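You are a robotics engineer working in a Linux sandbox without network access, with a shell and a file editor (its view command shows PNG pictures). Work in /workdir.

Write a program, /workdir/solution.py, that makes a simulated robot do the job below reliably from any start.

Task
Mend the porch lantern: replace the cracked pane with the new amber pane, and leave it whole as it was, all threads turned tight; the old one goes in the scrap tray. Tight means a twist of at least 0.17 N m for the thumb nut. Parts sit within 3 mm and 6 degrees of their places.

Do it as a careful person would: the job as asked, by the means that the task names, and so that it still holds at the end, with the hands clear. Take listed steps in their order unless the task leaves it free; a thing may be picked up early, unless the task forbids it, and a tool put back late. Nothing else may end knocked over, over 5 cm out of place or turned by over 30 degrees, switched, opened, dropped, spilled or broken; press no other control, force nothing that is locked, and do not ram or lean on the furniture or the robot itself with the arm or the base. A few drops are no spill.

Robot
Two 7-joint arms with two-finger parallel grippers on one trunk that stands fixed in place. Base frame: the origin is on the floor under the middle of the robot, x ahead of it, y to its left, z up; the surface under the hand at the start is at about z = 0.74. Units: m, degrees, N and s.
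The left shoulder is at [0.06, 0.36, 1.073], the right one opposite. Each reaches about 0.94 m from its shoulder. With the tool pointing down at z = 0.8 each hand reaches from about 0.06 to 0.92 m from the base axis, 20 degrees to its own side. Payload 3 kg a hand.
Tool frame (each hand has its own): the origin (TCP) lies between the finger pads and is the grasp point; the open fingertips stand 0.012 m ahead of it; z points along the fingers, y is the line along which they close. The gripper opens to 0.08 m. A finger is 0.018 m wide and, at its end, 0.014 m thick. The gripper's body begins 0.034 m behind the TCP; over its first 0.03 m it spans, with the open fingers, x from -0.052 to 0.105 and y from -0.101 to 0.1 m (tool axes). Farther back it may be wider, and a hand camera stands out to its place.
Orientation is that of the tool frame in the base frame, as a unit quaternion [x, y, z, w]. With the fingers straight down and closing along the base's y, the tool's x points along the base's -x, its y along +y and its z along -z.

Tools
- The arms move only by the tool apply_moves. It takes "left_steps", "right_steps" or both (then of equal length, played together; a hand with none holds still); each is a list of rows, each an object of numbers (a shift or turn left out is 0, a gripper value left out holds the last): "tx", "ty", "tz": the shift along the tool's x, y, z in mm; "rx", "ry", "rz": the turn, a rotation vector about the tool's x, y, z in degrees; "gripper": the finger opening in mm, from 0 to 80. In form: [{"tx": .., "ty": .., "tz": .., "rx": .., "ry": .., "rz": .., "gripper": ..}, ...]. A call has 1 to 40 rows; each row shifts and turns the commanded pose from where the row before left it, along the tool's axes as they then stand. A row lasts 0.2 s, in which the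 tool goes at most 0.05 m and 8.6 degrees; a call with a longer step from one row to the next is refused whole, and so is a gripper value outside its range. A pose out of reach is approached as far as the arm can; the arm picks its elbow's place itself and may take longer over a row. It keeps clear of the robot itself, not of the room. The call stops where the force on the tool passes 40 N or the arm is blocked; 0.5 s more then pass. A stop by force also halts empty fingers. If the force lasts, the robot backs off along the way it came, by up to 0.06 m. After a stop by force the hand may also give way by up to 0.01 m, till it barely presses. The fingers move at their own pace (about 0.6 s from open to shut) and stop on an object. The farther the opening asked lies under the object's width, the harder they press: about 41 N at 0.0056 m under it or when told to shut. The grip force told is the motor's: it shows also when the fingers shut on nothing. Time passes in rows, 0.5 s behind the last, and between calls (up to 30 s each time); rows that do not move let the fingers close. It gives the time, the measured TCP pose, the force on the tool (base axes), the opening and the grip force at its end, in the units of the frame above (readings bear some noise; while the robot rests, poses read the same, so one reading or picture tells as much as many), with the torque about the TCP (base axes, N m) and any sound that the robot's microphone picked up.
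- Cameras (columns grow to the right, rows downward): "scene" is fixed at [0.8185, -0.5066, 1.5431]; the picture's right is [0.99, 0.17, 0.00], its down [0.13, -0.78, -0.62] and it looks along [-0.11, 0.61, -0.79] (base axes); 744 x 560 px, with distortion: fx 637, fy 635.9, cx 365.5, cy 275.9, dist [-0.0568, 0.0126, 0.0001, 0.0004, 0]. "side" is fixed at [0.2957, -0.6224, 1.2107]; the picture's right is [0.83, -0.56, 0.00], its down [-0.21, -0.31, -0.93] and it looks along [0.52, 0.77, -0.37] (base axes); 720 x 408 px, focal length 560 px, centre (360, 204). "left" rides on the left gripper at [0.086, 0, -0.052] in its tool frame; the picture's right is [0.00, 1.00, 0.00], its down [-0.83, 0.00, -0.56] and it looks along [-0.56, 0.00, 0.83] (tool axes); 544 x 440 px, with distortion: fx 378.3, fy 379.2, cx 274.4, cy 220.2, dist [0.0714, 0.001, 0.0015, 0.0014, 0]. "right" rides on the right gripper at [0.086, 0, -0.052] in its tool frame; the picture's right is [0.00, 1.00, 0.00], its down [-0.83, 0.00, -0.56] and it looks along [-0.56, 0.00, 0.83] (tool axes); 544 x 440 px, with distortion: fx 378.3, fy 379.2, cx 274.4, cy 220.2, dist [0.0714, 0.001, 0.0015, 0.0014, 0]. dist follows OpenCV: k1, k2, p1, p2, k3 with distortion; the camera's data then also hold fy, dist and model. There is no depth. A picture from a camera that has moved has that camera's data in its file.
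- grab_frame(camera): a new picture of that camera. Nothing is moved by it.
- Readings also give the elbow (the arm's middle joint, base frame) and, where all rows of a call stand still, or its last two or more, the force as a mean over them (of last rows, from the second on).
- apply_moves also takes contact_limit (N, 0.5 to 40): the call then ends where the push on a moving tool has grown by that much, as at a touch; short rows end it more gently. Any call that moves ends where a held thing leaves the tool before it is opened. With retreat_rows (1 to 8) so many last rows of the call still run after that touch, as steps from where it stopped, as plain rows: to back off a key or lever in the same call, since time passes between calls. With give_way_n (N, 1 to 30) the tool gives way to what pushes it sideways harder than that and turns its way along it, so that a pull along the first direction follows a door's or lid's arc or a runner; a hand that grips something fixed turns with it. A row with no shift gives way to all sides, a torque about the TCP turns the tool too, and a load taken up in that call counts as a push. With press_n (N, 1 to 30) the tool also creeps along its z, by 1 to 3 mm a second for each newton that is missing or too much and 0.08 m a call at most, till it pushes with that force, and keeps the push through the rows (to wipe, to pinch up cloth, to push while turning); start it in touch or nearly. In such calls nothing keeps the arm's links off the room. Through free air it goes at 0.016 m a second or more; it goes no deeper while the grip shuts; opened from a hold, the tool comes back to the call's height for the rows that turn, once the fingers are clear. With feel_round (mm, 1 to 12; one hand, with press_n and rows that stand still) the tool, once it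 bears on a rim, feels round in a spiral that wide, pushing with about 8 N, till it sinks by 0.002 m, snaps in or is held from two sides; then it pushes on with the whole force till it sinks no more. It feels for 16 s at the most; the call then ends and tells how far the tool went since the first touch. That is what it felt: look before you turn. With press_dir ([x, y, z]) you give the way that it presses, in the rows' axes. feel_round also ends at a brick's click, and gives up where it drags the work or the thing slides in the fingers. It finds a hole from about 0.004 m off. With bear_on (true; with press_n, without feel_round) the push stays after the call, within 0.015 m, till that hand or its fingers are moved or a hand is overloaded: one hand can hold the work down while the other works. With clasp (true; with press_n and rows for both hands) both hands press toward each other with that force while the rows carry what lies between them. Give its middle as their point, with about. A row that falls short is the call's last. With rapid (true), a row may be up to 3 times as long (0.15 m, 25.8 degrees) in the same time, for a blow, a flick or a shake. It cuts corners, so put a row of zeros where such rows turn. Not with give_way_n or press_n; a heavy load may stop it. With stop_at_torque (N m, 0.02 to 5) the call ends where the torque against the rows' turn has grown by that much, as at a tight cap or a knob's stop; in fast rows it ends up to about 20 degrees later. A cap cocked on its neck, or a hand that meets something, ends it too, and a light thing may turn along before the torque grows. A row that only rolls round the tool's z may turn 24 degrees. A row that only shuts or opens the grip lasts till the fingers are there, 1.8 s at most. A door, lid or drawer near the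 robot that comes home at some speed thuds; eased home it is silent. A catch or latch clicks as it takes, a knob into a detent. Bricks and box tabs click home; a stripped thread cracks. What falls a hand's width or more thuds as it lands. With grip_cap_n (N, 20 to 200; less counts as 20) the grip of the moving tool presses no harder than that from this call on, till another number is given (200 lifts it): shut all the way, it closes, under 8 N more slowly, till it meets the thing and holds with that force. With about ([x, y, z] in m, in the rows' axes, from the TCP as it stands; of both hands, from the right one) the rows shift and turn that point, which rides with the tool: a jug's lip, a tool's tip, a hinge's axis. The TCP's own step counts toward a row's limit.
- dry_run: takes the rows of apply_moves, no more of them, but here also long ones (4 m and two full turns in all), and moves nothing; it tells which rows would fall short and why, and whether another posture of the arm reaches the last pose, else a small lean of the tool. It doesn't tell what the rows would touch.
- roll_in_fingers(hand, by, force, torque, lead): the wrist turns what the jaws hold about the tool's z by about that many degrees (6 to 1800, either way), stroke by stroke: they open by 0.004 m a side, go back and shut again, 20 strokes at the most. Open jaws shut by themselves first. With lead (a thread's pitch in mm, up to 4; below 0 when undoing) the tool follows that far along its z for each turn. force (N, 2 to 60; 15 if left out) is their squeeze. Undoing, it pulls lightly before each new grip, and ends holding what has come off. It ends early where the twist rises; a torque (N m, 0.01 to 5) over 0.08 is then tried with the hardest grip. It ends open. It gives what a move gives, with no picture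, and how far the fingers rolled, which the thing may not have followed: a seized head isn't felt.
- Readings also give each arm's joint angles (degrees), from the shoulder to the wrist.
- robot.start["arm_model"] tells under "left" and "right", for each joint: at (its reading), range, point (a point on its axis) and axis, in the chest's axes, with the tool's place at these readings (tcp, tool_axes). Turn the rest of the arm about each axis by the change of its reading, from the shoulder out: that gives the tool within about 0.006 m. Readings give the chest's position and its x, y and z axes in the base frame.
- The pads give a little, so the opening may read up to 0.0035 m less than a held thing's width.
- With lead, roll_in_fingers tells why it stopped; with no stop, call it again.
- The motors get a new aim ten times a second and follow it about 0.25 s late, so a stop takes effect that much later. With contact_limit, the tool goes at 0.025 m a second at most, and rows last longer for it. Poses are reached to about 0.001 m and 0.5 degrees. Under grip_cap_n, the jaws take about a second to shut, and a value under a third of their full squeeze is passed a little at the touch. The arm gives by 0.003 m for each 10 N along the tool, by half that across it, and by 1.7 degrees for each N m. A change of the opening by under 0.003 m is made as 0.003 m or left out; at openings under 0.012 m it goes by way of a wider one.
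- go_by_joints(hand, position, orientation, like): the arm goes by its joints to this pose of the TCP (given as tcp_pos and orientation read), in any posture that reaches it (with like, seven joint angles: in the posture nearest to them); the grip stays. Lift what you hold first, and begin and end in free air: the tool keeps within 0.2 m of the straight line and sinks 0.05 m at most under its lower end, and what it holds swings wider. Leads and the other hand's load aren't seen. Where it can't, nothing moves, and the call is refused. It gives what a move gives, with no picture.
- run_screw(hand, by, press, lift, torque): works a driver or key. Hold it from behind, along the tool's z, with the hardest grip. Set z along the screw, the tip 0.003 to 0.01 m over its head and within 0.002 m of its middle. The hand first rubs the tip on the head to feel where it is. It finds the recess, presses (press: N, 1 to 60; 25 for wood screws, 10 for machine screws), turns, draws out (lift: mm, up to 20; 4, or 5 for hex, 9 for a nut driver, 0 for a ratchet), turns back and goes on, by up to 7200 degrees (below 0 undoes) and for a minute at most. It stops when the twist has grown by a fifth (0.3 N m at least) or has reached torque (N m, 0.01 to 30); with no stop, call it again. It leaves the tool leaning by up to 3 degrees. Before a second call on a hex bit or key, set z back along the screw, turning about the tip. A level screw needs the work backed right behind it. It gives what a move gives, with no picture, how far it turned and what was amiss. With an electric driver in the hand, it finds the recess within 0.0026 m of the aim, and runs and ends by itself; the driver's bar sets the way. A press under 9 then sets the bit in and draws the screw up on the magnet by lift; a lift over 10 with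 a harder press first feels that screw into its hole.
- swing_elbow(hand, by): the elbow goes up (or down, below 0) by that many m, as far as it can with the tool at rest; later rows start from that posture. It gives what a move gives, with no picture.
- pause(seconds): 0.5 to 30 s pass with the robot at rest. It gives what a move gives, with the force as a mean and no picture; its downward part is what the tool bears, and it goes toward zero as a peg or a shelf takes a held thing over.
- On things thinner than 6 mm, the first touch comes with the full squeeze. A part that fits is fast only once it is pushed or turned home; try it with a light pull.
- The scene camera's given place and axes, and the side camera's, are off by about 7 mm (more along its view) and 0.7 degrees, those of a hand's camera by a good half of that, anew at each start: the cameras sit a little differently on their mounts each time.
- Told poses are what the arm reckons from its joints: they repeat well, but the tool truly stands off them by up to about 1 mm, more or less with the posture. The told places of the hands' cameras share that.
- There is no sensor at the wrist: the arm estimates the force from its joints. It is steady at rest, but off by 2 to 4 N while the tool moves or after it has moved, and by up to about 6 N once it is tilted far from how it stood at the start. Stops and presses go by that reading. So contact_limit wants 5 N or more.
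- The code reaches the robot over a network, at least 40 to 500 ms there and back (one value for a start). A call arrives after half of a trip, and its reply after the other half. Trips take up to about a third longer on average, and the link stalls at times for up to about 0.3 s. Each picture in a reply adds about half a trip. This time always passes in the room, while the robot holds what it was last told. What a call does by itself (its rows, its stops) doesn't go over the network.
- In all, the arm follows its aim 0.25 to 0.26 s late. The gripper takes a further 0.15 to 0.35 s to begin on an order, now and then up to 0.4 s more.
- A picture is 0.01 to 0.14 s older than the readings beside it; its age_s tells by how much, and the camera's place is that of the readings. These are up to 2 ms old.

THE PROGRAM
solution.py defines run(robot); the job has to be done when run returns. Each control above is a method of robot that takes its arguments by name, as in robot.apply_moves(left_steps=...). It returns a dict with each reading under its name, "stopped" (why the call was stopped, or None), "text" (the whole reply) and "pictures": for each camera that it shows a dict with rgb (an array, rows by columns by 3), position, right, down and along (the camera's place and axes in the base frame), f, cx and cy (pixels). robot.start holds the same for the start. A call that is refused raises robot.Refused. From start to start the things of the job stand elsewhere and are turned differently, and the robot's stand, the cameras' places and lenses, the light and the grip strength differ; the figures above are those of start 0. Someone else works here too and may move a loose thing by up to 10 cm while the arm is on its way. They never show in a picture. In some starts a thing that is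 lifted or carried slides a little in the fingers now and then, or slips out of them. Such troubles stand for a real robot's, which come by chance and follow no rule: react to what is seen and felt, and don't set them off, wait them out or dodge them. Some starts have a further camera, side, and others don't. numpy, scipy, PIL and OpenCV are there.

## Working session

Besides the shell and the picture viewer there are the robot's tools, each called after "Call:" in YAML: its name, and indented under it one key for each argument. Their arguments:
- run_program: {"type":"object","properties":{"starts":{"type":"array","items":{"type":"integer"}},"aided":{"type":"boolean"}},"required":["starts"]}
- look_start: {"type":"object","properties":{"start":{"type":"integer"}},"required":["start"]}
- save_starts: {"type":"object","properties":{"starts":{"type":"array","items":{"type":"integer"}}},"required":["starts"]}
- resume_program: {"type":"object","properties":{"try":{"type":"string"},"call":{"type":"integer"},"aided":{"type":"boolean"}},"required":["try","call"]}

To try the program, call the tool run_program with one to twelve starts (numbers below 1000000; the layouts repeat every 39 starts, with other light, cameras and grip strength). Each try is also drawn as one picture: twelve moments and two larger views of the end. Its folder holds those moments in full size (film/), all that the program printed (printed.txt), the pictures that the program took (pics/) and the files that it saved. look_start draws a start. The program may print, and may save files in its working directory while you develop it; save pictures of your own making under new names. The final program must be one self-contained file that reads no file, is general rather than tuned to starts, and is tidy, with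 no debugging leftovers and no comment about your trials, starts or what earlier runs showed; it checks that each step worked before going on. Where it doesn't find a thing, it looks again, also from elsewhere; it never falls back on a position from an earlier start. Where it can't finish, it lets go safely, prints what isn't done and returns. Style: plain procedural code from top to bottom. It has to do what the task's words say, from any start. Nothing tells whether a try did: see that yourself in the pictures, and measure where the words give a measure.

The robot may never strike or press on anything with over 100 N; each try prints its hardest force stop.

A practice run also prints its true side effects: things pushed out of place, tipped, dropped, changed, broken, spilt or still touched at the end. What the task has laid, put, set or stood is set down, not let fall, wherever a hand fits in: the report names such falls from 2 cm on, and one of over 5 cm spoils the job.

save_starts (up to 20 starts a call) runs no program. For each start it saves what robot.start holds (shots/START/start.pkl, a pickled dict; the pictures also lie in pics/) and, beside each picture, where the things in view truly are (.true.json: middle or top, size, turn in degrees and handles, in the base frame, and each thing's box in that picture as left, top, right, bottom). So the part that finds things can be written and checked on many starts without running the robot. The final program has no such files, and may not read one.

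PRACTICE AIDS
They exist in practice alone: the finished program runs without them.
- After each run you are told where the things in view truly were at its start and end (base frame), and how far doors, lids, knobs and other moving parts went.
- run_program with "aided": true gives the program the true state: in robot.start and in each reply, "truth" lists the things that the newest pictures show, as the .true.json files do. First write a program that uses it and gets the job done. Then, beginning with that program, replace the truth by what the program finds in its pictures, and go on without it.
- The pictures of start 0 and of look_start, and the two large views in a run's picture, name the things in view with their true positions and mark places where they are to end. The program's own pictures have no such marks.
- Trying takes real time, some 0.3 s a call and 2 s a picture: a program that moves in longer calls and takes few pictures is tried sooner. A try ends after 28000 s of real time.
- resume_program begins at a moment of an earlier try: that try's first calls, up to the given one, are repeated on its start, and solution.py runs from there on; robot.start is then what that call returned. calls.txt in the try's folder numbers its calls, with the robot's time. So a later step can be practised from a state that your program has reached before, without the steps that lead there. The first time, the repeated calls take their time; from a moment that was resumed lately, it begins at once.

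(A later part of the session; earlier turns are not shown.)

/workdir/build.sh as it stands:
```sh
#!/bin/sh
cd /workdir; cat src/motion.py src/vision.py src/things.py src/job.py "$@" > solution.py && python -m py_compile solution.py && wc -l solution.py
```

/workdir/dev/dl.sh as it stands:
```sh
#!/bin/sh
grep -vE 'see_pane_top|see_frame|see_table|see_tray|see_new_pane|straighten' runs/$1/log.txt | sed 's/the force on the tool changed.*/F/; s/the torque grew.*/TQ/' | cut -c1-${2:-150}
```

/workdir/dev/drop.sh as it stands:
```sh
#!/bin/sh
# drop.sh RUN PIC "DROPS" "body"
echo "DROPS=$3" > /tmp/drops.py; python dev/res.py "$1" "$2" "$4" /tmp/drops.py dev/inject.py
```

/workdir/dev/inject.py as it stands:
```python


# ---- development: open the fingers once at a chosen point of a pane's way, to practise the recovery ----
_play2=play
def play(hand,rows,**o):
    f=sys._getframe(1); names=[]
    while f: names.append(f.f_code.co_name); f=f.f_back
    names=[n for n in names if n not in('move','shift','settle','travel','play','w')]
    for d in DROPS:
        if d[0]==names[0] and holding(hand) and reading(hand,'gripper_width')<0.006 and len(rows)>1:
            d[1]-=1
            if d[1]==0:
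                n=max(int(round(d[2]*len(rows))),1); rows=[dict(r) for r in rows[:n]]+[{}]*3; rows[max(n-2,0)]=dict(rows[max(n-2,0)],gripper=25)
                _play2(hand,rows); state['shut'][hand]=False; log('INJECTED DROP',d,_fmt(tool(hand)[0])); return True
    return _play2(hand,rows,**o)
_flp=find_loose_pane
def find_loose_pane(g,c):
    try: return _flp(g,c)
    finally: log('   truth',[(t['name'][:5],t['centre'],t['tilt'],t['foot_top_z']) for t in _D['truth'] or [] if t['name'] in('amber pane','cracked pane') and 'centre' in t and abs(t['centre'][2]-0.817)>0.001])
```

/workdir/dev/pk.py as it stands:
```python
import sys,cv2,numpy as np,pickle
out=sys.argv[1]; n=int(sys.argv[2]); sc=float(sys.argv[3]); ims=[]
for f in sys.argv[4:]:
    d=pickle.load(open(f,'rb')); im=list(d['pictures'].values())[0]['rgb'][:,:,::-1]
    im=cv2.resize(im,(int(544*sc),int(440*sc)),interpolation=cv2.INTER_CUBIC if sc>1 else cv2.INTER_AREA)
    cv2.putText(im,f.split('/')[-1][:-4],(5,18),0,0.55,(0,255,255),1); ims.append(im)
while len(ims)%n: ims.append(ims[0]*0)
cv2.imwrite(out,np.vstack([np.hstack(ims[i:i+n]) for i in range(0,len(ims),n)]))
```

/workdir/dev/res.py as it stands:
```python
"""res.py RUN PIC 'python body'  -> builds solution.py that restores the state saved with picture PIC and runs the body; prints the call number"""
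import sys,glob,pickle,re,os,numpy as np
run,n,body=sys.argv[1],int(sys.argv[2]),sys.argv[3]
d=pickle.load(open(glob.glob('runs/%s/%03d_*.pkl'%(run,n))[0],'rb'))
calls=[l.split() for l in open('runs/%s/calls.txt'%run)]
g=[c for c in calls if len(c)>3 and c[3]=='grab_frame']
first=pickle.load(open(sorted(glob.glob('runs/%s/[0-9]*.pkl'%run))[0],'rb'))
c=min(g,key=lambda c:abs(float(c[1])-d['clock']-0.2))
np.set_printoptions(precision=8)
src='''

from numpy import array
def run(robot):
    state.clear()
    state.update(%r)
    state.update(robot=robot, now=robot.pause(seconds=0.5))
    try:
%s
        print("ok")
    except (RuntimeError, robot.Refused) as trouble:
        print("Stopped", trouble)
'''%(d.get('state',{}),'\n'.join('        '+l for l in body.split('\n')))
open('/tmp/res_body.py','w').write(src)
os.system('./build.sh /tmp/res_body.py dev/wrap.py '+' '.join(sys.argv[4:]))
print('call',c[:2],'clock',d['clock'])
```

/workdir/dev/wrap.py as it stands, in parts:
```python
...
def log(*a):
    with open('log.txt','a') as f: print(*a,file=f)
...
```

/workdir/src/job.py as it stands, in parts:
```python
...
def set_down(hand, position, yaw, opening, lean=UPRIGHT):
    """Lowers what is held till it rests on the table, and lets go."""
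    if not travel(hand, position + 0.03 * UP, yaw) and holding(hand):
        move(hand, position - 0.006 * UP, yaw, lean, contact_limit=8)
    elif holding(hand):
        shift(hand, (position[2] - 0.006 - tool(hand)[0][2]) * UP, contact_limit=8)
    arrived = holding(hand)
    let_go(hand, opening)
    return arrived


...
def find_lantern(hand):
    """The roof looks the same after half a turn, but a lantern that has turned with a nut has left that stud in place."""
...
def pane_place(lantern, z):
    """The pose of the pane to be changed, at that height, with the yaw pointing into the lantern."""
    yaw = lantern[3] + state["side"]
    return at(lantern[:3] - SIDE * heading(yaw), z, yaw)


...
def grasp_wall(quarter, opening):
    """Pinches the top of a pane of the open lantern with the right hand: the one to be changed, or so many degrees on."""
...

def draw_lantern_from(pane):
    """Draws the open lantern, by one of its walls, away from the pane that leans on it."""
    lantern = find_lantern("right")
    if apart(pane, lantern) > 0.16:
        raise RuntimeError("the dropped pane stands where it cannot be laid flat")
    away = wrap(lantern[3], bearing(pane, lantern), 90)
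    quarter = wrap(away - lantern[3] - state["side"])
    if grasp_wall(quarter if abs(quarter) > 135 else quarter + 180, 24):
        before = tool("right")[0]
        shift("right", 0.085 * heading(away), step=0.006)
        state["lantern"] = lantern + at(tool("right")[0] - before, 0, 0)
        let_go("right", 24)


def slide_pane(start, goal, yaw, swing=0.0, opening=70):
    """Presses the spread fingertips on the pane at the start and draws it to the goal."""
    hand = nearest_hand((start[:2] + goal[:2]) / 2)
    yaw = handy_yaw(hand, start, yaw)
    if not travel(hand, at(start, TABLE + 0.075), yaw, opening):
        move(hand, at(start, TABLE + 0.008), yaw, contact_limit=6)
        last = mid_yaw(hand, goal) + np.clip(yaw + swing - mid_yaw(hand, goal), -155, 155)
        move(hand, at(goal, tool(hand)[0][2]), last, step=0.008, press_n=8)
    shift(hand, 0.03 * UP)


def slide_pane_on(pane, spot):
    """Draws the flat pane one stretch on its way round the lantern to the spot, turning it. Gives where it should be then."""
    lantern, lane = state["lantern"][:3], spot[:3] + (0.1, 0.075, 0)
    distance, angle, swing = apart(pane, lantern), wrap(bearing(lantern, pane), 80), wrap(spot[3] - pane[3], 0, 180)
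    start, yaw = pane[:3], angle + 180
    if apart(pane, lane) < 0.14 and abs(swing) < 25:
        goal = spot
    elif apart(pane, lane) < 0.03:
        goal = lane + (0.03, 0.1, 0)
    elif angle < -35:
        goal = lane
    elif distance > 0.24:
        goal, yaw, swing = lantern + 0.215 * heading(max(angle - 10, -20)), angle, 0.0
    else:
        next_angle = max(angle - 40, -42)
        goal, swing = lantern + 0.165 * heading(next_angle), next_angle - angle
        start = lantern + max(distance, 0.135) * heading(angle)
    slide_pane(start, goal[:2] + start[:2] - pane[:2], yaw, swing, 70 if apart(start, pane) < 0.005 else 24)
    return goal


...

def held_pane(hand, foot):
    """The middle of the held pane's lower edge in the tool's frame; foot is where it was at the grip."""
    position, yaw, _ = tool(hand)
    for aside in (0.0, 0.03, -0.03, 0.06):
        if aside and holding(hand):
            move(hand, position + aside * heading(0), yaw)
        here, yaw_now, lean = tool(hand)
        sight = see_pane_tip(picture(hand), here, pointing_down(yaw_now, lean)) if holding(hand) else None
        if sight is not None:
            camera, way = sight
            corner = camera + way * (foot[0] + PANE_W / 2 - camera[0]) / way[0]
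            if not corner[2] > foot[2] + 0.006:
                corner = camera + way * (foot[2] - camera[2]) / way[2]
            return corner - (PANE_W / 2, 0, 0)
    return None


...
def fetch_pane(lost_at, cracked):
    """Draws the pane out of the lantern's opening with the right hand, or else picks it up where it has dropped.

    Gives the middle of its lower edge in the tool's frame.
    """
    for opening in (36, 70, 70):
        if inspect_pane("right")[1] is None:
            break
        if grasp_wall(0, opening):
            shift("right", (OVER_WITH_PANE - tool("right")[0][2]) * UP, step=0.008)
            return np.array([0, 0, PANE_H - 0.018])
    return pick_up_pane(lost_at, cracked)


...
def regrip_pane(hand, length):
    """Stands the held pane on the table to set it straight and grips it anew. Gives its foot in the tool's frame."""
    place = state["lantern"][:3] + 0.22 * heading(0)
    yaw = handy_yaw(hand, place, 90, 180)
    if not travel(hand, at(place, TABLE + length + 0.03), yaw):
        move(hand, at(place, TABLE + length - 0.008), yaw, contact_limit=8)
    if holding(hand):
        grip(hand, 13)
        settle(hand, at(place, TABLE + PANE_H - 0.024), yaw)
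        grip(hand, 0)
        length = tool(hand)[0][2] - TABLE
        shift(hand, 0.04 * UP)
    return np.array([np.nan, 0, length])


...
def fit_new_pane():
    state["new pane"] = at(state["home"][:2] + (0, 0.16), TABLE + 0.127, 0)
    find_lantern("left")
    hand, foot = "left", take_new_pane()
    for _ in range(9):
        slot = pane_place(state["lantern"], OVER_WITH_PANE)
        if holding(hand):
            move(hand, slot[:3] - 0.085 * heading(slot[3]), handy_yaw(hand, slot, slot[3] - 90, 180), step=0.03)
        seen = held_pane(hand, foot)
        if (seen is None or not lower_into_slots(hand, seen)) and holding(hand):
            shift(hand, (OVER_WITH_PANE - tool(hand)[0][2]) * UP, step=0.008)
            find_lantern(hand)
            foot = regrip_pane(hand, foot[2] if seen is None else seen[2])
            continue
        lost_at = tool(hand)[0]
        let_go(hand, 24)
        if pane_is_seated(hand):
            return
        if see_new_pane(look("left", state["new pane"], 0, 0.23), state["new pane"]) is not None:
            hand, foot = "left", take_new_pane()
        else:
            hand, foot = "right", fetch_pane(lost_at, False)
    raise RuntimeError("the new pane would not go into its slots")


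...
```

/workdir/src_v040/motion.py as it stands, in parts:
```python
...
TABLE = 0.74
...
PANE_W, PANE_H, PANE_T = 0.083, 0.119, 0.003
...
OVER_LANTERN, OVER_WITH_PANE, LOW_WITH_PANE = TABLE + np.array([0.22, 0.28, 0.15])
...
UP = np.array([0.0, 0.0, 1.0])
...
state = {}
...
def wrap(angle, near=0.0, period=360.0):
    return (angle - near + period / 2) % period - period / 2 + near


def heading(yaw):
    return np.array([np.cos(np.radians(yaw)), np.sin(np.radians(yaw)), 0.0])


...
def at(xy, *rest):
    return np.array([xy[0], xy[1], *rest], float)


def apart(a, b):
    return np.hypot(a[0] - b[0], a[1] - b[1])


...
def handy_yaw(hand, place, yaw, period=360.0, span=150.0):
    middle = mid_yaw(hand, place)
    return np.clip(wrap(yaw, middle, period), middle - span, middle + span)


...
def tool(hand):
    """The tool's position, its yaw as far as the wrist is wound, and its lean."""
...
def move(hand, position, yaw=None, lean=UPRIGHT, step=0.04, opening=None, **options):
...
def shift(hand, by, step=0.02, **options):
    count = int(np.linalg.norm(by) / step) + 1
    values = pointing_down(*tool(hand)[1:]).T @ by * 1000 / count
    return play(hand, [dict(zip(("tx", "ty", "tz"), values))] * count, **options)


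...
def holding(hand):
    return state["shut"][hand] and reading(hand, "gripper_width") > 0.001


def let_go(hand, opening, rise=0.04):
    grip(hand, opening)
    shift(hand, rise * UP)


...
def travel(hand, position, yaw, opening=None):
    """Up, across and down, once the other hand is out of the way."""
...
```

```bash
cd /workdir && dev/dl.sh 047_start18 130 | grep -vE 'w0.0696|see_loose|see_cracks' | head -70
```

```text
> fit_new_pane t640
 held_pane #1 None
 pane_is_seated #3 False
 > fetch_pane t654 [0.4530 0.0669 0.9965] False
  > pick_up_pane t668 [0.4530 0.0669 0.9965] False
   > find_loose_pane t672 [0.4530 0.0669 0.9965] False
   find_loose_pane #9 ([0.4016 0.1503 0.7805],[-0.2291 -0.4389 -0.8688 0.1119 -0.8985 0.4244 -0.9669 -0.0000 0.2550])
   truth [('amber', [0.402, 0.15, 0.781], 90, [0.74, 0.821]), ('crack', [0.725, -0.14, 0.745], 90, [0.744, 0.747])]
   > draw_lantern_from t688 [0.4016 0.1503 0.7805]
    grasp ok t716 [0.4566 0.0208 0.8580] w0.0025
   > find_loose_pane t722 [0.4016 0.1503 0.7805] False
   find_loose_pane #13 ([0.3886 0.1448 0.7412],[-0.4910 0.8712 -0.0000 0.8712 0.4910 0.0001 0.0001 0.0000 -1.0000])
   truth [('amber', [0.389, 0.145, 0.741], 90, [0.74, 0.743]), ('crack', [0.725, -0.14, 0.745], 90, [0.744, 0.747])]
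   see_flat_pane #14 [0.3885 0.1453 0.7401 29.5] q1.00 T:pane d[-0.5, 0.3] z0.741 y-60 t90
   > slide_pane t735 [0.3885 0.1453 0.8780] [0.5063 0.1389] 292.8 -40 70
    ! t747 l [0.3886 0.1454 0.7555] y-67 w0.0701 F
   see_flat_pane #15 [0.5058 0.1369 0.7401 -10.5] q1.00 T:pane d[-0.2, -0.1] z0.741 y-100 t90
   > slide_pane t754 [0.5058 0.1369 0.8780] [0.5963 0.0706] 252.8 -40 70
    ! t766 l [0.5052 0.1375 0.7555] y-107 w0.0701 F
   see_flat_pane #16 [0.5972 0.0698 0.7402 -50.3] q1.00 T:pane d[-0.8, -0.2] z0.741 y-140 t90
   > slide_pane t773 [0.5972 0.0698 0.8780] [0.6211 -0.0407] 212.4 -40 70
    ! t784 l [0.5964 0.0699 0.7555] y-147 w0.0701 F
   see_flat_pane #17 [0.6206 -0.0405 0.7401 90.3] q1.00 T:pane d[-1.4, -0.5] z0.741 y-180 t90
   > slide_pane t804 [0.6206 -0.0405 0.8780] [0.5802 -0.1292] 172.4 -34.43 70
   see_flat_pane #18 [0.5825 -0.1285 0.7401 59.3] q1.00 T:pane d[-1.5, -0.5] z0.741 y149 t90
   > slide_pane t823 [0.5825 -0.1285 0.7401] [0.4275 -0.2877] 138.7 20.74 70
   see_flat_pane #19 [0.4297 -0.2858 0.7402 79.0] q1.00 T:pane d[-1.3, -0.8] z0.741 y169 t90
   > scoop_pane t848 [0.4297 -0.2858 0.7402 79.0]
   scoop_pane #19 [0.0000 0.0000 0.0970]
  pick_up_pane #19 [0.0000 0.0000 0.0970]
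 fetch_pane #19 [0.0000 0.0000 0.0970]
 held_pane #20 [-0.0012 0.0009 0.0970]
 > lower_into_slots t876 right [-0.0012 0.0009 0.0970]
 lower_into_slots #21 False
 > regrip_pane t884 right 0.097
  ! t898 r [0.6724 -0.0085 0.8376] y90 w0.0025 F
 regrip_pane #22 [nan 0.0000 0.0951]
 held_pane #23 [-0.0013 0.0009 0.0951]
 > lower_into_slots t907 right [-0.0013 0.0009 0.0951]
 lower_into_slots #24 False
 > regrip_pane t920 right 0.0951
  ! t934 r [0.6005 -0.0077 0.8351] y90 w0.0025 F
 regrip_pane #26 [nan 0.0000 0.0949]
 held_pane #27 [-0.0006 0.0010 0.0949]
 > lower_into_slots t948 right [-0.0006 0.0010 0.0949]
 lower_into_slots #28 False
 > regrip_pane t959 right 0.0949
  ! t972 r [0.5283 -0.0124 0.8349] y90 w0.0025 F
 regrip_pane #30 [nan 0.0000 0.0949]
 held_pane #31 [0.0052 -0.0018 0.0949]
 > lower_into_slots t981 right [0.0052 -0.0018 0.0949]
 lower_into_slots #32 False
```

```bash
cd /workdir && python - <<'E'
p='src/job.py'; s=open(p).read()
def rep(a,b):
    global s
    assert s.count(a)==1,(a,s.count(a)); s=s.replace(a,b)
rep(s[s.index('def draw_lantern_from'):s.index('def slide_pane(')],'''def draw_lantern_from(pane):
    """Draws the open lantern by its back wall away from the pane that leans on it."""
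    lantern = find_lantern("right")
    if apart(pane, lantern) > 0.16:
        raise RuntimeError("the dropped pane stands where it cannot be laid flat")
    inward = heading(lantern[3] + state["side"])
    way = 0.1 * (inward if (pane - lantern[:3]) @ inward < 0.03 else -inward)
    if grasp_wall(180, 24):
        shift("right", way, step=0.006)
        state["lantern"] = lantern + at(way, 0, 0)
        let_go("right", 24)


''')
rep('''def held_pane(hand, foot):''','''def before_opening(distance, z):
    """The point that far outside the empty slots, and the yaw along them."""
    slot = pane_place(state["lantern"], z)
    return slot[:3] - distance * heading(slot[3]), slot[3] - 90


def carry_pane(hand, goal, yaw):
    """Takes the pane, if it is still held, straight to the goal, or else over the lantern if that is in the way."""
    way, yaw = np.linspace(tool(hand)[0], goal, 30), handy_yaw(hand, goal, yaw, 180)
    if holding(hand) and np.any((apart(way.T, state["lantern"]) < 0.115) & (way[:, 2] < OVER_WITH_PANE - 0.02)):
        travel(hand, goal, yaw)
    elif holding(hand):
        move(hand, goal, yaw, step=0.03)


def held_pane(hand, foot):''')
rep('''            shift("right", (OVER_WITH_PANE - tool("right")[0][2]) * UP, step=0.008)
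            return np.array([0, 0, PANE_H - 0.018])
''','''            shift("right", (OVER_WITH_PANE - tool("right")[0][2]) * UP, step=0.008)
            carry_pane("right", *before_opening(0.085, OVER_WITH_PANE))
            return np.array([0, 0, PANE_H - 0.018])
''')
rep('''            if holding(hand):
                over = at(tray[:3] - before * heading(wrap(tray[3], 0, 180)), LOW_WITH_PANE)
                move(hand, over, handy_yaw(hand, tray, tray[3] + 90, 180), step=0.03)
''','''            carry_pane(hand, at(tray[:3] - before * heading(wrap(tray[3], 0, 180)), LOW_WITH_PANE), tray[3] + 90)
''')
rep('''        slot = pane_place(state["lantern"], OVER_WITH_PANE)
        if holding(hand):
            move(hand, slot[:3] - 0.085 * heading(slot[3]), handy_yaw(hand, slot, slot[3] - 90, 180), step=0.03)
''','''        carry_pane(hand, *before_opening(0.085, OVER_WITH_PANE))
''')
rep('''    place = state["lantern"][:3] + 0.22 * heading(0)
    yaw = handy_yaw(hand, place, 90, 180)
''','''    place, yaw = before_opening(0.175, TABLE)
    yaw = handy_yaw(hand, place, yaw, 180)
''')
open(p,'w').write(s)
E
sed -i "s/if n not in('move','shift','settle','travel','play','w')/if n not in('move','shift','settle','travel','play','w','carry_pane')/" dev/inject.py
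dev/drop.sh 040_start26 53 "[['fetch_pane',2,0.3],['lower_into_slots',1,0.75]]" "scrap_old_pane()
fit_new_pane()"; ls runs/040_start26/05[2-4]*
```

```text
1609 solution.py
call ['278', '598.1'] clock 597.9
runs/040_start26/052_find_roof.pkl
runs/040_start26/053_scrap_old_pane.pkl
runs/040_start26/054_find_lantern.pkl
```

Call:
resume_program:
  try: "040_start26"
  call: 278
  aided: true

```text
start 26: the program ran to its end; ended at 969 s after 181 calls; force stops 0; side effects: lantern frame was pushed out of place; picture: runs/048_start26/film.png
truly, at the start (base frame, m): amber pane middle [0.711, 0.171, 0.807], turned 23.0 degrees; amber pane middle [0.678, -0.051, 0.817], turned 0.0 degrees; amber pane middle [0.724, -0.005, 0.817], turned 90.0 degrees; amber pane middle [0.678, 0.041, 0.817], turned -180.0 degrees; lantern roof middle [0.678, -0.005, 0.905], turned -90.0 degrees; thumb nut middle [0.632, 0.041, 0.889], turned -90.0 degrees; thumb nut middle [0.724, -0.051, 0.889], turned -90.0 degrees; cracked pane middle [0.632, -0.005, 0.817], turned -90.0 degrees; scrap tray top [0.708, -0.24, 0.744], turned -90.0 degrees; aluminum fence middle [0.698, 0.367, 0.766], turned 0.0 degrees; pine blank middle [0.698, 0.283, 0.749], turned 0.0 degrees; stop peg middle [0.658, 0.418, 0.767], turned -90.0 degrees; pane stand middle [0.71, 0.174, 0.755], turned 23.0 degrees; peg holder middle [0.698, 0.39, 0.75], turned -90.0 degrees; stop peg middle [0.738, 0.418, 0.767], turned -90.0 degrees; scrap tray middle [0.708, -0.24, 0.752], turned -90.0 degrees
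truly, at the end (base frame, m): amber pane middle [0.475, -0.023, 0.817], turned -87.0 degrees; amber pane middle [0.427, 0.021, 0.817], turned -178.0 degrees; amber pane middle [0.384, -0.027, 0.817], turned -87.0 degrees; amber pane middle [0.432, -0.071, 0.817], turned 3.0 degrees; lantern roof middle [0.362, -0.21, 0.767], turned 94.0 degrees; thumb nut middle [0.43, 0.214, 0.747], turned -171.0 degrees; thumb nut middle [0.503, 0.232, 0.747], turned -178.0 degrees; cracked pane middle [0.734, -0.255, 0.745], turned 98.0 degrees; scrap tray top [0.717, -0.257, 0.744], turned -82.0 degrees; lantern frame middle [0.429, -0.025, 0.815], turned 93.0 degrees; pane stand middle [0.71, 0.174, 0.755], turned 24.0 degrees; scrap tray middle [0.717, -0.257, 0.752], turned -82.0 degrees; lantern leaflet middle [0.926, -0.114, 0.873], turned -95.0 degrees; pine blank middle [0.698, 0.283, 0.749], turned 0.0 degrees
ok
clock 968.3 pics 38 cpu 25
```

```bash
cd /workdir && dev/dl.sh 048_start26 150 | grep -vE 'w0.0696|w0.02[34]|see_loose|see_cracks|see_flat|slide_pane' | head -70
```

```text
> scrap_old_pane t599
 > fetch_pane t611 [0.4418 -0.0228 0.8780 183.6] True
  grasp ok t634 [0.4881 -0.0196 0.8590] w0.0025
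INJECTED DROP ['fetch_pane', 0, 0.3] [0.5160 -0.0188 1.0206]
 fetch_pane #6 [0.0000 0.0000 0.1010]
 lies_in_tray #7 False
 > fetch_pane t646 [0.5160 -0.0188 1.0206] True
  > pick_up_pane t657 [0.5160 -0.0188 1.0206] True
   > find_loose_pane t665 [0.5160 -0.0188 1.0206] True
   find_loose_pane #12 ([0.6081 -0.0169 0.7421],[-0.0496 0.9988 -0.0036 0.9987 0.0496 -0.0090 -0.0088 -0.0041 -1.0000])
   truth [('amber', [0.711, 0.171, 0.807], 3, [0.748, 0.867]), ('crack', [0.609, -0.017, 0.741], 90, [0.74, 0.743])]
    ! t698 r [0.6086 -0.0168 0.7552] y182 w0.0701 F
    ! t717 r [0.5714 -0.1231 0.7552] y143 w0.0702 F
    ! t742 r [0.5296 -0.3098 0.7552] y107 w0.0701 F
   > scoop_pane t752 [0.4272 -0.3867 0.7402 80.3]
   scoop_pane #16 [0.0000 0.0000 0.0970]
  pick_up_pane #16 [0.0000 0.0000 0.0970]
 fetch_pane #16 [0.0000 0.0000 0.0970]
 held_pane #18 [-0.0009 0.0013 0.0970]
 > lay_in_tray t782 right [0.7158 -0.2580 0.7398 7.6] 0.097
  ! t789 r [0.7581 -0.2520 0.8380] y98 w0.0024 F
 lies_in_tray #19 True
> fit_new_pane t810
 > take_new_pane t817
  grasp ok t836 [0.7102 0.1698 0.8433] w0.0025
 take_new_pane #23 [-0.0007 -0.0008 0.0952]
 held_pane #24 [-0.0007 0.0003 0.0952]
 > lower_into_slots t843 left [-0.0007 0.0003 0.0952]
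INJECTED DROP ['lower_into_slots', 0, 0.75] [0.5152 -0.0175 1.0165]
 lower_into_slots #24 False
 pane_is_seated #26 False
 > fetch_pane t866 [0.5152 -0.0175 1.0165] False
  grasp ok t893 [0.4883 -0.0200 0.8600] w0.0021
 fetch_pane #30 [0.0000 0.0000 0.1010]
 held_pane #31 [0.0000 0.0005 0.1174]
 > lower_into_slots t900 right [0.0000 0.0005 0.1174]
 lower_into_slots #32 False
 > regrip_pane t912 right 0.1174
  ! t924 r [0.6504 -0.0124 0.8603] y93 w0.0019 F
 regrip_pane #33 [nan 0.0000 0.0946]
 held_pane #34 [-0.0020 0.0009 0.0946]
 > lower_into_slots t932 right [-0.0020 0.0009 0.0946]
 lower_into_slots #36 True
 pane_is_seated #38 True
```

```bash
cd /workdir && sed -i 's/    elif angle < -35:/    elif angle < -45:/; s/next_angle = max(angle - 40, -42)/next_angle = max(angle - 40, -52)/' src/job.py && ls runs/040_start26/06[7-9]* && python dev/res.py 040_start26 69 "draw_lantern_from(state['lantern'][:3]+(0.08,0,0))
put_roof_on()
keep_lantern_near('left')
find_lantern('left')"
```

```text
runs/040_start26/067_find_lantern.pkl
runs/040_start26/068_inspect_pane.pkl
runs/040_start26/069_find_roof.pkl
1591 solution.py
call ['365', '749.6'] clock 749.5
```

Call:
resume_program:
  try: "040_start26"
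  call: 365
  aided: true

```text
start 26: the program ran to its end; ended at 871 s after 66 calls; force stops 0; side effects: lantern frame was pushed out of place; picture: runs/049_start26/film.png
truly, at the start (base frame, m): amber pane middle [0.711, 0.171, 0.807], turned 23.0 degrees; amber pane middle [0.678, -0.051, 0.817], turned 0.0 degrees; amber pane middle [0.724, -0.005, 0.817], turned 90.0 degrees; amber pane middle [0.678, 0.041, 0.817], turned -180.0 degrees; lantern roof middle [0.678, -0.005, 0.905], turned -90.0 degrees; thumb nut middle [0.632, 0.041, 0.889], turned -90.0 degrees; thumb nut middle [0.724, -0.051, 0.889], turned -90.0 degrees; cracked pane middle [0.632, -0.005, 0.817], turned -90.0 degrees; scrap tray top [0.708, -0.24, 0.744], turned -90.0 degrees; aluminum fence middle [0.698, 0.367, 0.766], turned 0.0 degrees; pine blank middle [0.698, 0.283, 0.749], turned 0.0 degrees; stop peg middle [0.658, 0.418, 0.767], turned -90.0 degrees; pane stand middle [0.71, 0.174, 0.755], turned 23.0 degrees; peg holder middle [0.698, 0.39, 0.75], turned -90.0 degrees; stop peg middle [0.738, 0.418, 0.767], turned -90.0 degrees; scrap tray middle [0.708, -0.24, 0.752], turned -90.0 degrees
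truly, at the end (base frame, m): amber pane middle [0.575, -0.014, 0.741], turned -58.0 degrees; amber pane middle [0.442, 0.021, 0.817], turned -180.0 degrees; amber pane middle [0.395, -0.026, 0.817], turned -90.0 degrees; amber pane middle [0.443, -0.072, 0.817], turned 0.0 degrees; lantern roof middle [0.443, -0.025, 0.905], turned 90.0 degrees; thumb nut middle [0.43, 0.214, 0.747], turned -171.0 degrees; thumb nut middle [0.503, 0.232, 0.747], turned -178.0 degrees; cracked pane middle [0.725, -0.24, 0.745], turned 90.0 degrees; scrap tray top [0.708, -0.24, 0.744], turned -90.0 degrees; lantern frame middle [0.442, -0.025, 0.815], turned 90.0 degrees; pane stand middle [0.71, 0.174, 0.755], turned 23.0 degrees; scrap tray middle [0.708, -0.24, 0.752], turned -90.0 degrees
ok
clock 871.0 pics 14 cpu 10
```

```bash
cd /workdir && cut -c1-150 runs/049_start26/log.txt | head -60
```

```text
> draw_lantern_from t749 [0.5224 -0.0211 0.8780]
 straighten r 2.5s [ 18 -41  18 172  15  49  21] [ 31 -47   1 167   1  60  31] [ 1.  1. 60.] 
 see_frame #1 [0.4417 -0.0227 0.8780 183.7] q0.75 T:frame d[-1.3, 0.3] z0.815 y94 t0
 see_frame #2 [0.4420 -0.0231 0.8778 183.7] q0.76 T:frame d[-1.0, -0.1] z0.815 y94 t0
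 grasp ok t764 [0.3967 -0.0266 0.8590] w0.0025
> put_roof_on t770
 see_roof #3 [0.3612 -0.2098 0.7401 183.8] q0.77 T:roof d[-0.8, 0.2] z0.767 y94 t0
 see_frame #4 [0.3414 -0.0288 0.8781 183.3] q0.73 T:frame d[-1.6, 0.2] z0.815 y94 t0
 see_roof #5 [0.3614 -0.2097 0.7403 183.7] q0.93 T:roof d[-0.6, 0.3] z0.767 y94 t0
 grasp ok t795 [0.3607 -0.2098 0.7787] w0.033
 see_held_roof #6 [0.3399 -0.0284 0.9213 183.6] T:roof d[-1.1, 0.6] z0.948 y94 t0
 ! t802 r [0.3424 -0.0282 0.9167] y96 w0.033 the force on the tool changed by as much as was aske
 see_roof #7 [0.3425 -0.0283 0.8773 183.0] q0.93 T:roof d[0.5, 0.7] z0.905 y93 t0
 see_stud #8 [0.3909 -0.0722 0.8910]
 see_stud #9 [0.2934 0.0137 0.8910]
see_roof #10 [0.3421 -0.0283 0.8784 183.4] q0.93 T:roof d[0.1, 0.7] z0.905 y93 t0
> move_lantern t825 [0.4424 -0.0247 0.8780 180.0]
 straighten l 4.5s [-31 -44  80 134  48  66  20] [ 41  -9  13 137   3  52  52] [ 1.  1. 24.] 
 see_roof #11 [0.3418 -0.0284 0.8781 183.1] q0.93 T:roof d[-0.2, 0.6] z0.905 y93 t0
 see_roof #12 [0.3418 -0.0284 0.8780 183.1] q0.90 T:roof d[-0.2, 0.6] z0.905 y93 t0
 grasp ok t848 [0.3420 -0.0286 0.9161] w0.0329
 see_roof #13 [0.4419 -0.0246 0.8781 180.1] q0.93 T:roof d[-1.1, 0.4] z0.905 y90 t0
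straighten l 3.1s [ 16 -25 -44 129 -18  70 -20] [-32 -17  -2 130  -1  67 -34] [0. 0. 0.] 
see_roof #14 [0.4421 -0.0245 0.8782 180.3] q0.92 T:roof d[-0.9, 0.5] z0.905 y90 t0
```

```bash
cd /workdir && python dev/pk.py v/a.png 3 0.8 runs/040_start26/067_*.pkl runs/040_start26/068_*.pkl runs/049_start26/001_*.pkl; sed -n '340,368p' runs/049_start26/calls.txt | cut -c1-100; echo; sed -n '358,366p' runs/040_start26/calls.txt | cut -c1-100; ls runs/049_start26 runs/049_start26/film | head -40
```

```text
340 704.1 s apply_moves
341 706.3 s apply_moves
342 707.2 s apply_moves
343 708.0 s apply_moves
344 708.9 s apply_moves
345 709.8 s apply_moves
346 710.7 s apply_moves
347 711.5 s apply_moves
348 712.4 s apply_moves
349 712.6 s grab_frame
350 714.4 s apply_moves
351 715.2 s apply_moves
352 716.7 s apply_moves
353 719.8 s apply_moves
354 720.9 s apply_moves
355 725.6 s apply_moves
356 726.8 s apply_moves
357 728.1 s apply_moves
358 729.2 s apply_moves
359 732.2 s apply_moves
360 732.4 s grab_frame
361 738.9 s apply_moves
362 739.0 s grab_frame
363 744.7 s apply_moves
364 747.8 s apply_moves
365 747.9 s grab_frame
366 749.2 s pause
367 750.2 s apply_moves
368 751.7 s go_by_joints

358 730.5 s apply_moves
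359 733.6 s apply_moves
360 733.8 s grab_frame
361 740.4 s apply_moves
362 740.6 s grab_frame
363 746.4 s apply_moves
364 749.5 s apply_moves
365 749.6 s grab_frame
366 752.7 s apply_moves
runs/049_start26:
001_find_lantern.pkl
002_grasp_wall.pkl
003_find_roof.pkl
004_find_lantern.pkl
005_grasp_knob.pkl
006_put_roof_on.pkl
007_find_roof.pkl
008_roof_is_seated.pkl
009_roof_is_seated.pkl
010_find_lantern.pkl
011_find_lantern.pkl
012_grasp_knob.pkl
013_find_lantern.pkl
014_find_lantern.pkl
calls.txt
film
film.png
log.txt
pics
printed.txt
solution.py

runs/049_start26/film:
00_598s.png
01_630s.png
02_630s.png
03_664s.png
04_700s.png
05_739s.png
06_739s.png
07_781s.png
08_825s.png
09_871s.png
10_871s.png
11_871s.png
```

View /workdir/v/a.png

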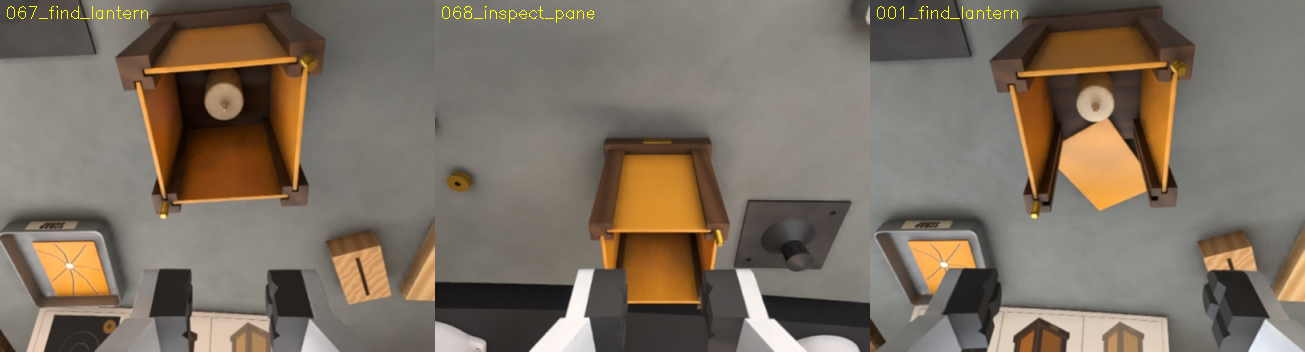

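```bash
cd /workdir && python - <<'E'
p='src/job.py'; s=open(p).read()
def rep(a,b):
    global s
    assert s.count(a)==1,(a,s.count(a)); s=s.replace(a,b)
rep('''    if apart(pane, lantern) > 0.16:
        raise RuntimeError("the dropped pane stands where it cannot be laid flat")
    inward = heading(lantern[3] + state["side"])
    way = 0.1 * (inward if (pane - lantern[:3]) @ inward < 0.03 else -inward)
''','''    inward = heading(lantern[3] + state["side"])
    way = 0.1 * (inward if (pane - lantern[:3]) @ inward < 0.03 else -inward)
    if apart(pane, lantern) > 0.16 or apart(lantern[:3] + way, state["work"]) > 0.155:
        raise RuntimeError("the dropped pane stands where it cannot be laid flat")
''')
open(p,'w').write(s)
E
./build.sh dev/wrap.py; cat > dev/ev.sh <<'E'
#!/bin/sh
for d in runs/$1_*; do echo "== ${d#runs/}: $(grep -E 'left the tool|MISS|False|regrip_pane t|clear_roof t|pick_up_pane t|turn_nut_over t|sound' $d/log.txt | sed 's/the held thing left the tool.*/SLIP/; s/  */ /g' | cut -c1-60 | tr '\n' ';')"; done
E
chmod +x dev/ev.sh
```

```text
1574 solution.py
```

Call:
run_program:
  starts: [30,31,32,33,34,35,36,37,38]
  aided: true

```text
start 30: the program ran to its end; ended at 1386 s after 705 calls; force stops 0; side effects: none; picture: runs/050_start30/film.png
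truly, at the start (base frame, m): amber pane middle [0.785, 0.245, 0.807], turned 36.0 degrees; amber pane middle [0.728, 0.049, 0.817], turned 0.0 degrees; amber pane middle [0.728, 0.141, 0.817], turned -180.0 degrees; lantern roof middle [0.728, 0.095, 0.905], turned -90.0 degrees; thumb nut middle [0.682, 0.141, 0.889], turned -90.0 degrees; thumb nut middle [0.774, 0.049, 0.889], turned -90.0 degrees; cracked pane middle [0.682, 0.095, 0.817], turned -90.0 degrees; scrap tray top [0.758, -0.14, 0.744], turned -90.0 degrees; scrap tray middle [0.758, -0.14, 0.752], turned -90.0 degrees; lantern frame middle [0.728, 0.095, 0.815], turned -90.0 degrees; pane stand middle [0.783, 0.247, 0.755], turned 36.0 degrees; pine blank middle [0.748, 0.383, 0.749], turned 0.0 degrees; aluminum fence middle [0.748, 0.467, 0.766], turned 0.0 degrees; stop peg middle [0.708, 0.518, 0.767], turned -90.0 degrees; peg holder middle [0.748, 0.49, 0.75], turned -90.0 degrees
truly, at the end (base frame, m): amber pane middle [0.681, 0.094, 0.817], turned 90.0 degrees; lantern roof middle [0.728, 0.095, 0.905], turned -90.0 degrees; thumb nut middle [0.681, 0.14, 0.889], turned 85.0 degrees; thumb nut middle [0.774, 0.049, 0.889], turned 108.0 degrees; cracked pane middle [0.775, -0.141, 0.745], turned 90.0 degrees
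The lantern is mended.
clock 1386.0 pics 114 cpu 99

start 31: the program ran to its end; ended at 1399 s after 775 calls; force stops 0; side effects: none; picture: runs/050_start31/film.png
truly, at the start (base frame, m): amber pane middle [0.627, 0.17, 0.807], turned -24.0 degrees; amber pane middle [0.728, -0.001, 0.817], turned 0.0 degrees; amber pane middle [0.728, 0.091, 0.817], turned -180.0 degrees; lantern roof middle [0.728, 0.045, 0.905], turned -90.0 degrees; thumb nut middle [0.682, 0.091, 0.889], turned -90.0 degrees; thumb nut middle [0.774, -0.001, 0.889], turned -90.0 degrees; cracked pane middle [0.682, 0.045, 0.817], turned -90.0 degrees; scrap tray top [0.758, -0.19, 0.744], turned -90.0 degrees; scrap tray middle [0.758, -0.19, 0.752], turned -90.0 degrees; pane stand middle [0.629, 0.173, 0.755], turned -24.0 degrees
truly, at the end (base frame, m): amber pane middle [0.681, 0.043, 0.817], turned 91.0 degrees; amber pane middle [0.727, -0.003, 0.817], turned 1.0 degrees; lantern roof middle [0.728, 0.044, 0.905], turned -89.0 degrees; thumb nut middle [0.681, 0.089, 0.889], turned 78.0 degrees; thumb nut middle [0.774, -0.002, 0.889], turned 75.0 degrees; cracked pane middle [0.775, -0.19, 0.745], turned 90.0 degrees; scrap tray top [0.758, -0.19, 0.744], turned -90.0 degrees; star knob middle [0.62, 0.545, 0.752], turned 90.0 degrees
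The lantern is mended.
clock 1399.0 pics 119 cpu 95

start 32: the program ran to its end; ended at 1215 s after 622 calls; force stops 0; side effects: lantern frame was pushed out of place; picture: runs/050_start32/film.png
truly, at the start (base frame, m): amber pane middle [0.699, 0.286, 0.807], turned -31.0 degrees; amber pane middle [0.678, 0.099, 0.817], turned 0.0 degrees; amber pane middle [0.678, 0.191, 0.817], turned -180.0 degrees; lantern roof middle [0.678, 0.145, 0.905], turned -90.0 degrees; thumb nut middle [0.632, 0.191, 0.889], turned -90.0 degrees; thumb nut middle [0.724, 0.099, 0.889], turned -90.0 degrees; cracked pane middle [0.632, 0.145, 0.817], turned -90.0 degrees; scrap tray top [0.708, -0.09, 0.744], turned -90.0 degrees; scrap tray middle [0.708, -0.09, 0.752], turned -90.0 degrees; lantern frame middle [0.678, 0.145, 0.815], turned -90.0 degrees; pane stand middle [0.701, 0.288, 0.755], turned -31.0 degrees; lantern leaflet middle [0.933, 0.001, 0.873], turned -87.0 degrees
truly, at the end (base frame, m): amber pane middle [0.492, 0.1, 0.817], turned -88.0 degrees; amber pane middle [0.444, 0.144, 0.817], turned -178.0 degrees; amber pane middle [0.399, 0.095, 0.817], turned -88.0 degrees; lantern roof middle [0.445, 0.098, 0.905], turned 92.0 degrees; thumb nut middle [0.433, 0.341, 0.747], turned 172.0 degrees; thumb nut middle [0.318, 0.297, 0.747], turned 174.0 degrees; cracked pane middle [0.725, -0.091, 0.745], turned 90.0 degrees; scrap tray top [0.708, -0.09, 0.744], turned -90.0 degrees; star knob middle [0.57, 0.645, 0.752], turned 90.0 degrees; aluminum fence middle [0.698, 0.517, 0.766], turned 0.0 degrees
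Stopped, as a nut could not be picked up. Not done: put nuts on, put lantern back
clock 1215.0 pics 99 cpu 84

start 33: the program ran to its end; ended at 2036 s after 911 calls; force stops 0; side effects: none; picture: runs/050_start33/film.png
truly, at the start (base frame, m): amber pane middle [0.801, 0.109, 0.807], turned 5.0 degrees; amber pane middle [0.678, -0.051, 0.817], turned 0.0 degrees; amber pane middle [0.678, 0.041, 0.817], turned -180.0 degrees; lantern roof middle [0.678, -0.005, 0.905], turned -90.0 degrees; thumb nut middle [0.632, 0.041, 0.889], turned -90.0 degrees; thumb nut middle [0.724, -0.051, 0.889], turned -90.0 degrees; cracked pane middle [0.632, -0.005, 0.817], turned -90.0 degrees; scrap tray top [0.708, -0.24, 0.744], turned -90.0 degrees; aluminum fence middle [0.698, 0.367, 0.766], turned 0.0 degrees; pine blank middle [0.698, 0.283, 0.749], turned 0.0 degrees; stop peg middle [0.658, 0.418, 0.767], turned -90.0 degrees
truly, at the end (base frame, m): amber pane middle [0.633, -0.004, 0.817], turned 90.0 degrees; amber pane middle [0.679, -0.05, 0.817], turned 0.0 degrees; amber pane middle [0.679, 0.042, 0.817], turned 180.0 degrees; lantern roof middle [0.679, -0.004, 0.905], turned -90.0 degrees; thumb nut middle [0.633, 0.043, 0.889], turned -81.0 degrees; thumb nut middle [0.725, -0.05, 0.889], turned 132.0 degrees; cracked pane middle [0.726, -0.241, 0.745], turned 90.0 degrees; scrap tray top [0.709, -0.24, 0.744], turned -90.0 degrees; star knob middle [0.57, 0.495, 0.752], turned 90.0 degrees
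The lantern is mended.
clock 2035.6 pics 155 cpu 124

start 34: the program ran to its end; ended at 1353 s after 714 calls; force stops 0; side effects: none; picture: runs/050_start34/film.png
truly, at the start (base frame, m): amber pane middle [0.766, 0.199, 0.807], turned -31.0 degrees; amber pane middle [0.678, -0.001, 0.817], turned 0.0 degrees; amber pane middle [0.724, 0.045, 0.817], turned 90.0 degrees; amber pane middle [0.678, 0.091, 0.817], turned -180.0 degrees; lantern roof middle [0.678, 0.045, 0.905], turned -90.0 degrees; thumb nut middle [0.632, 0.091, 0.889], turned -90.0 degrees; thumb nut middle [0.724, -0.001, 0.889], turned -90.0 degrees; cracked pane middle [0.632, 0.045, 0.817], turned -90.0 degrees; scrap tray top [0.708, -0.19, 0.744], turned -90.0 degrees; scrap tray middle [0.708, -0.19, 0.752], turned -90.0 degrees; lantern leaflet middle [0.925, -0.112, 0.873], turned -88.0 degrees; lantern frame middle [0.678, 0.045, 0.815], turned -90.0 degrees; aluminum fence middle [0.698, 0.417, 0.766], turned 0.0 degrees; pine blank middle [0.698, 0.333, 0.749], turned 0.0 degrees; stop peg middle [0.658, 0.468, 0.767], turned -90.0 degrees; peg holder middle [0.698, 0.44, 0.75], turned -90.0 degrees
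truly, at the end (base frame, m): amber pane middle [0.632, 0.046, 0.817], turned 89.0 degrees; amber pane middle [0.678, 0.0, 0.817], turned 0.0 degrees; amber pane middle [0.725, 0.046, 0.817], turned 89.0 degrees; lantern roof middle [0.678, 0.046, 0.905], turned -91.0 degrees; thumb nut middle [0.632, 0.092, 0.889], turned 107.0 degrees; thumb nut middle [0.724, 0.0, 0.889], turned 49.0 degrees; cracked pane middle [0.725, -0.19, 0.745], turned 90.0 degrees; scrap tray top [0.708, -0.19, 0.744], turned -90.0 degrees; star knob middle [0.57, 0.545, 0.752], turned 90.0 degrees; stop peg middle [0.658, 0.468, 0.767], turned -90.0 degrees
The lantern is mended.
clock 1353.4 pics 113 cpu 95

start 35: the program ran to its end; ended at 1406 s after 749 calls; force stops 0; side effects: none; picture: runs/050_start35/film.png
truly, at the start (base frame, m): amber pane middle [0.809, 0.222, 0.807], turned 13.0 degrees; amber pane middle [0.678, -0.001, 0.817], turned 0.0 degrees; amber pane middle [0.678, 0.091, 0.817], turned -180.0 degrees; lantern roof middle [0.678, 0.045, 0.905], turned -90.0 degrees; thumb nut middle [0.632, 0.091, 0.889], turned -90.0 degrees; thumb nut middle [0.724, -0.001, 0.889], turned -90.0 degrees; cracked pane middle [0.632, 0.045, 0.817], turned -90.0 degrees; scrap tray top [0.708, -0.19, 0.744], turned -90.0 degrees; aluminum fence middle [0.698, 0.417, 0.766], turned 0.0 degrees; pine blank middle [0.698, 0.333, 0.749], turned 0.0 degrees; stop peg middle [0.658, 0.468, 0.767], turned -90.0 degrees; scrap tray middle [0.708, -0.19, 0.752], turned -90.0 degrees; peg holder middle [0.698, 0.44, 0.75], turned -90.0 degrees
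truly, at the end (base frame, m): amber pane middle [0.633, 0.046, 0.817], turned 90.0 degrees; lantern roof middle [0.678, 0.046, 0.905], turned -90.0 degrees; thumb nut middle [0.632, 0.091, 0.889], turned 92.0 degrees; thumb nut middle [0.725, 0.0, 0.889], turned 53.0 degrees; cracked pane middle [0.726, -0.19, 0.745], turned 90.0 degrees; scrap tray top [0.709, -0.19, 0.744], turned -90.0 degrees; stop peg middle [0.658, 0.468, 0.767], turned -90.0 degrees
The lantern is mended.
clock 1405.4 pics 118 cpu 102

start 36: the program ran to its end; ended at 1300 s after 727 calls; force stops 0; side effects: none; picture: runs/050_start36/film.png
truly, at the start (base frame, m): amber pane middle [0.731, 0.168, 0.807], turned 5.0 degrees; amber pane middle [0.728, -0.051, 0.817], turned 0.0 degrees; amber pane middle [0.774, -0.005, 0.817], turned 90.0 degrees; amber pane middle [0.728, 0.041, 0.817], turned -180.0 degrees; lantern roof middle [0.728, -0.005, 0.905], turned -90.0 degrees; thumb nut middle [0.682, 0.041, 0.889], turned -90.0 degrees; thumb nut middle [0.774, -0.051, 0.889], turned -90.0 degrees; cracked pane middle [0.682, -0.005, 0.817], turned -90.0 degrees; scrap tray top [0.758, -0.24, 0.744], turned -90.0 degrees; pane stand middle [0.731, 0.171, 0.755], turned 5.0 degrees; pine blank middle [0.748, 0.283, 0.749], turned 0.0 degrees; aluminum fence middle [0.748, 0.367, 0.766], turned 0.0 degrees; lantern frame middle [0.728, -0.005, 0.815], turned -90.0 degrees; stop peg middle [0.708, 0.418, 0.767], turned -90.0 degrees; peg holder middle [0.748, 0.39, 0.75], turned -90.0 degrees
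truly, at the end (base frame, m): amber pane middle [0.681, -0.003, 0.817], turned 90.0 degrees; amber pane middle [0.727, -0.05, 0.817], turned 0.0 degrees; amber pane middle [0.773, -0.003, 0.817], turned 90.0 degrees; amber pane middle [0.726, 0.043, 0.817], turned -180.0 degrees; lantern roof middle [0.727, -0.004, 0.905], turned -90.0 degrees; thumb nut middle [0.681, 0.042, 0.889], turned 89.0 degrees; thumb nut middle [0.773, -0.05, 0.889], turned 95.0 degrees; cracked pane middle [0.775, -0.242, 0.745], turned 90.0 degrees; scrap tray top [0.758, -0.24, 0.744], turned -90.0 degrees; star knob middle [0.62, 0.495, 0.752], turned 90.0 degrees
The lantern is mended.
clock 1299.8 pics 114 cpu 98

start 37: the program ran to its end; ended at 1728 s after 823 calls; force stops 0; side effects: none; picture: runs/050_start37/film.png
truly, at the start (base frame, m): amber pane middle [0.728, 0.198, 0.807], turned 19.0 degrees; amber pane middle [0.678, -0.001, 0.817], turned 0.0 degrees; amber pane middle [0.678, 0.091, 0.817], turned -180.0 degrees; lantern roof middle [0.678, 0.045, 0.905], turned -90.0 degrees; thumb nut middle [0.632, 0.091, 0.889], turned -90.0 degrees; thumb nut middle [0.724, -0.001, 0.889], turned -90.0 degrees; cracked pane middle [0.632, 0.045, 0.817], turned -90.0 degrees; scrap tray top [0.708, -0.19, 0.744], turned -90.0 degrees; lantern frame middle [0.678, 0.045, 0.815], turned -90.0 degrees; pane stand middle [0.727, 0.201, 0.755], turned 19.0 degrees; pine blank middle [0.698, 0.333, 0.749], turned 0.0 degrees; aluminum fence middle [0.698, 0.417, 0.766], turned 0.0 degrees; stop peg middle [0.658, 0.468, 0.767], turned -90.0 degrees; peg holder middle [0.698, 0.44, 0.75], turned -90.0 degrees; stop peg middle [0.738, 0.468, 0.767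], turned -90.0 degrees
truly, at the end (base frame, m): amber pane middle [0.632, 0.044, 0.817], turned 90.0 degrees; amber pane middle [0.678, -0.002, 0.817], turned 0.0 degrees; lantern roof middle [0.679, 0.044, 0.905], turned -90.0 degrees; thumb nut middle [0.725, -0.002, 0.889], turned 50.0 degrees; thumb nut middle [0.632, 0.09, 0.889], turned 123.0 degrees; cracked pane middle [0.725, -0.192, 0.745], turned 90.0 degrees; scrap tray top [0.708, -0.19, 0.744], turned -90.0 degrees; star knob middle [0.57, 0.545, 0.752], turned 90.0 degrees; stop peg middle [0.658, 0.468, 0.767], turned -90.0 degrees
The lantern is mended.
clock 1727.5 pics 137 cpu 112

start 38: the program ran to its end; ended at 1441 s after 845 calls; force stops 0; side effects: none; picture: runs/050_start38/film.png
truly, at the start (base frame, m): amber pane middle [0.832, 0.153, 0.807], turned 16.0 degrees; amber pane middle [0.728, -0.051, 0.817], turned 0.0 degrees; amber pane middle [0.728, 0.041, 0.817], turned -180.0 degrees; lantern roof middle [0.728, -0.005, 0.905], turned -90.0 degrees; thumb nut middle [0.682, 0.041, 0.889], turned -90.0 degrees; thumb nut middle [0.774, -0.051, 0.889], turned -90.0 degrees; cracked pane middle [0.682, -0.005, 0.817], turned -90.0 degrees; scrap tray top [0.758, -0.24, 0.744], turned -90.0 degrees; scrap tray middle [0.758, -0.24, 0.752], turned -90.0 degrees; pine blank middle [0.748, 0.283, 0.749], turned 0.0 degrees; aluminum fence middle [0.748, 0.367, 0.766], turned 0.0 degrees; stop peg middle [0.708, 0.418, 0.767], turned -90.0 degrees; star knob middle [0.62, 0.495, 0.752], turned 90.0 degrees; peg holder middle [0.748, 0.39, 0.75], turned -90.0 degrees
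truly, at the end (base frame, m): amber pane middle [0.685, -0.006, 0.817], turned 91.0 degrees; amber pane middle [0.73, 0.041, 0.817], turned -179.0 degrees; lantern roof middle [0.731, -0.005, 0.905], turned -90.0 degrees; thumb nut middle [0.684, 0.04, 0.889], turned 64.0 degrees; thumb nut middle [0.777, -0.051, 0.889], turned 51.0 degrees; cracked pane middle [0.775, -0.241, 0.745], turned 90.0 degrees; scrap tray top [0.758, -0.24, 0.744], turned -90.0 degrees
The lantern is mended.
clock 1440.5 pics 133 cpu 113
```

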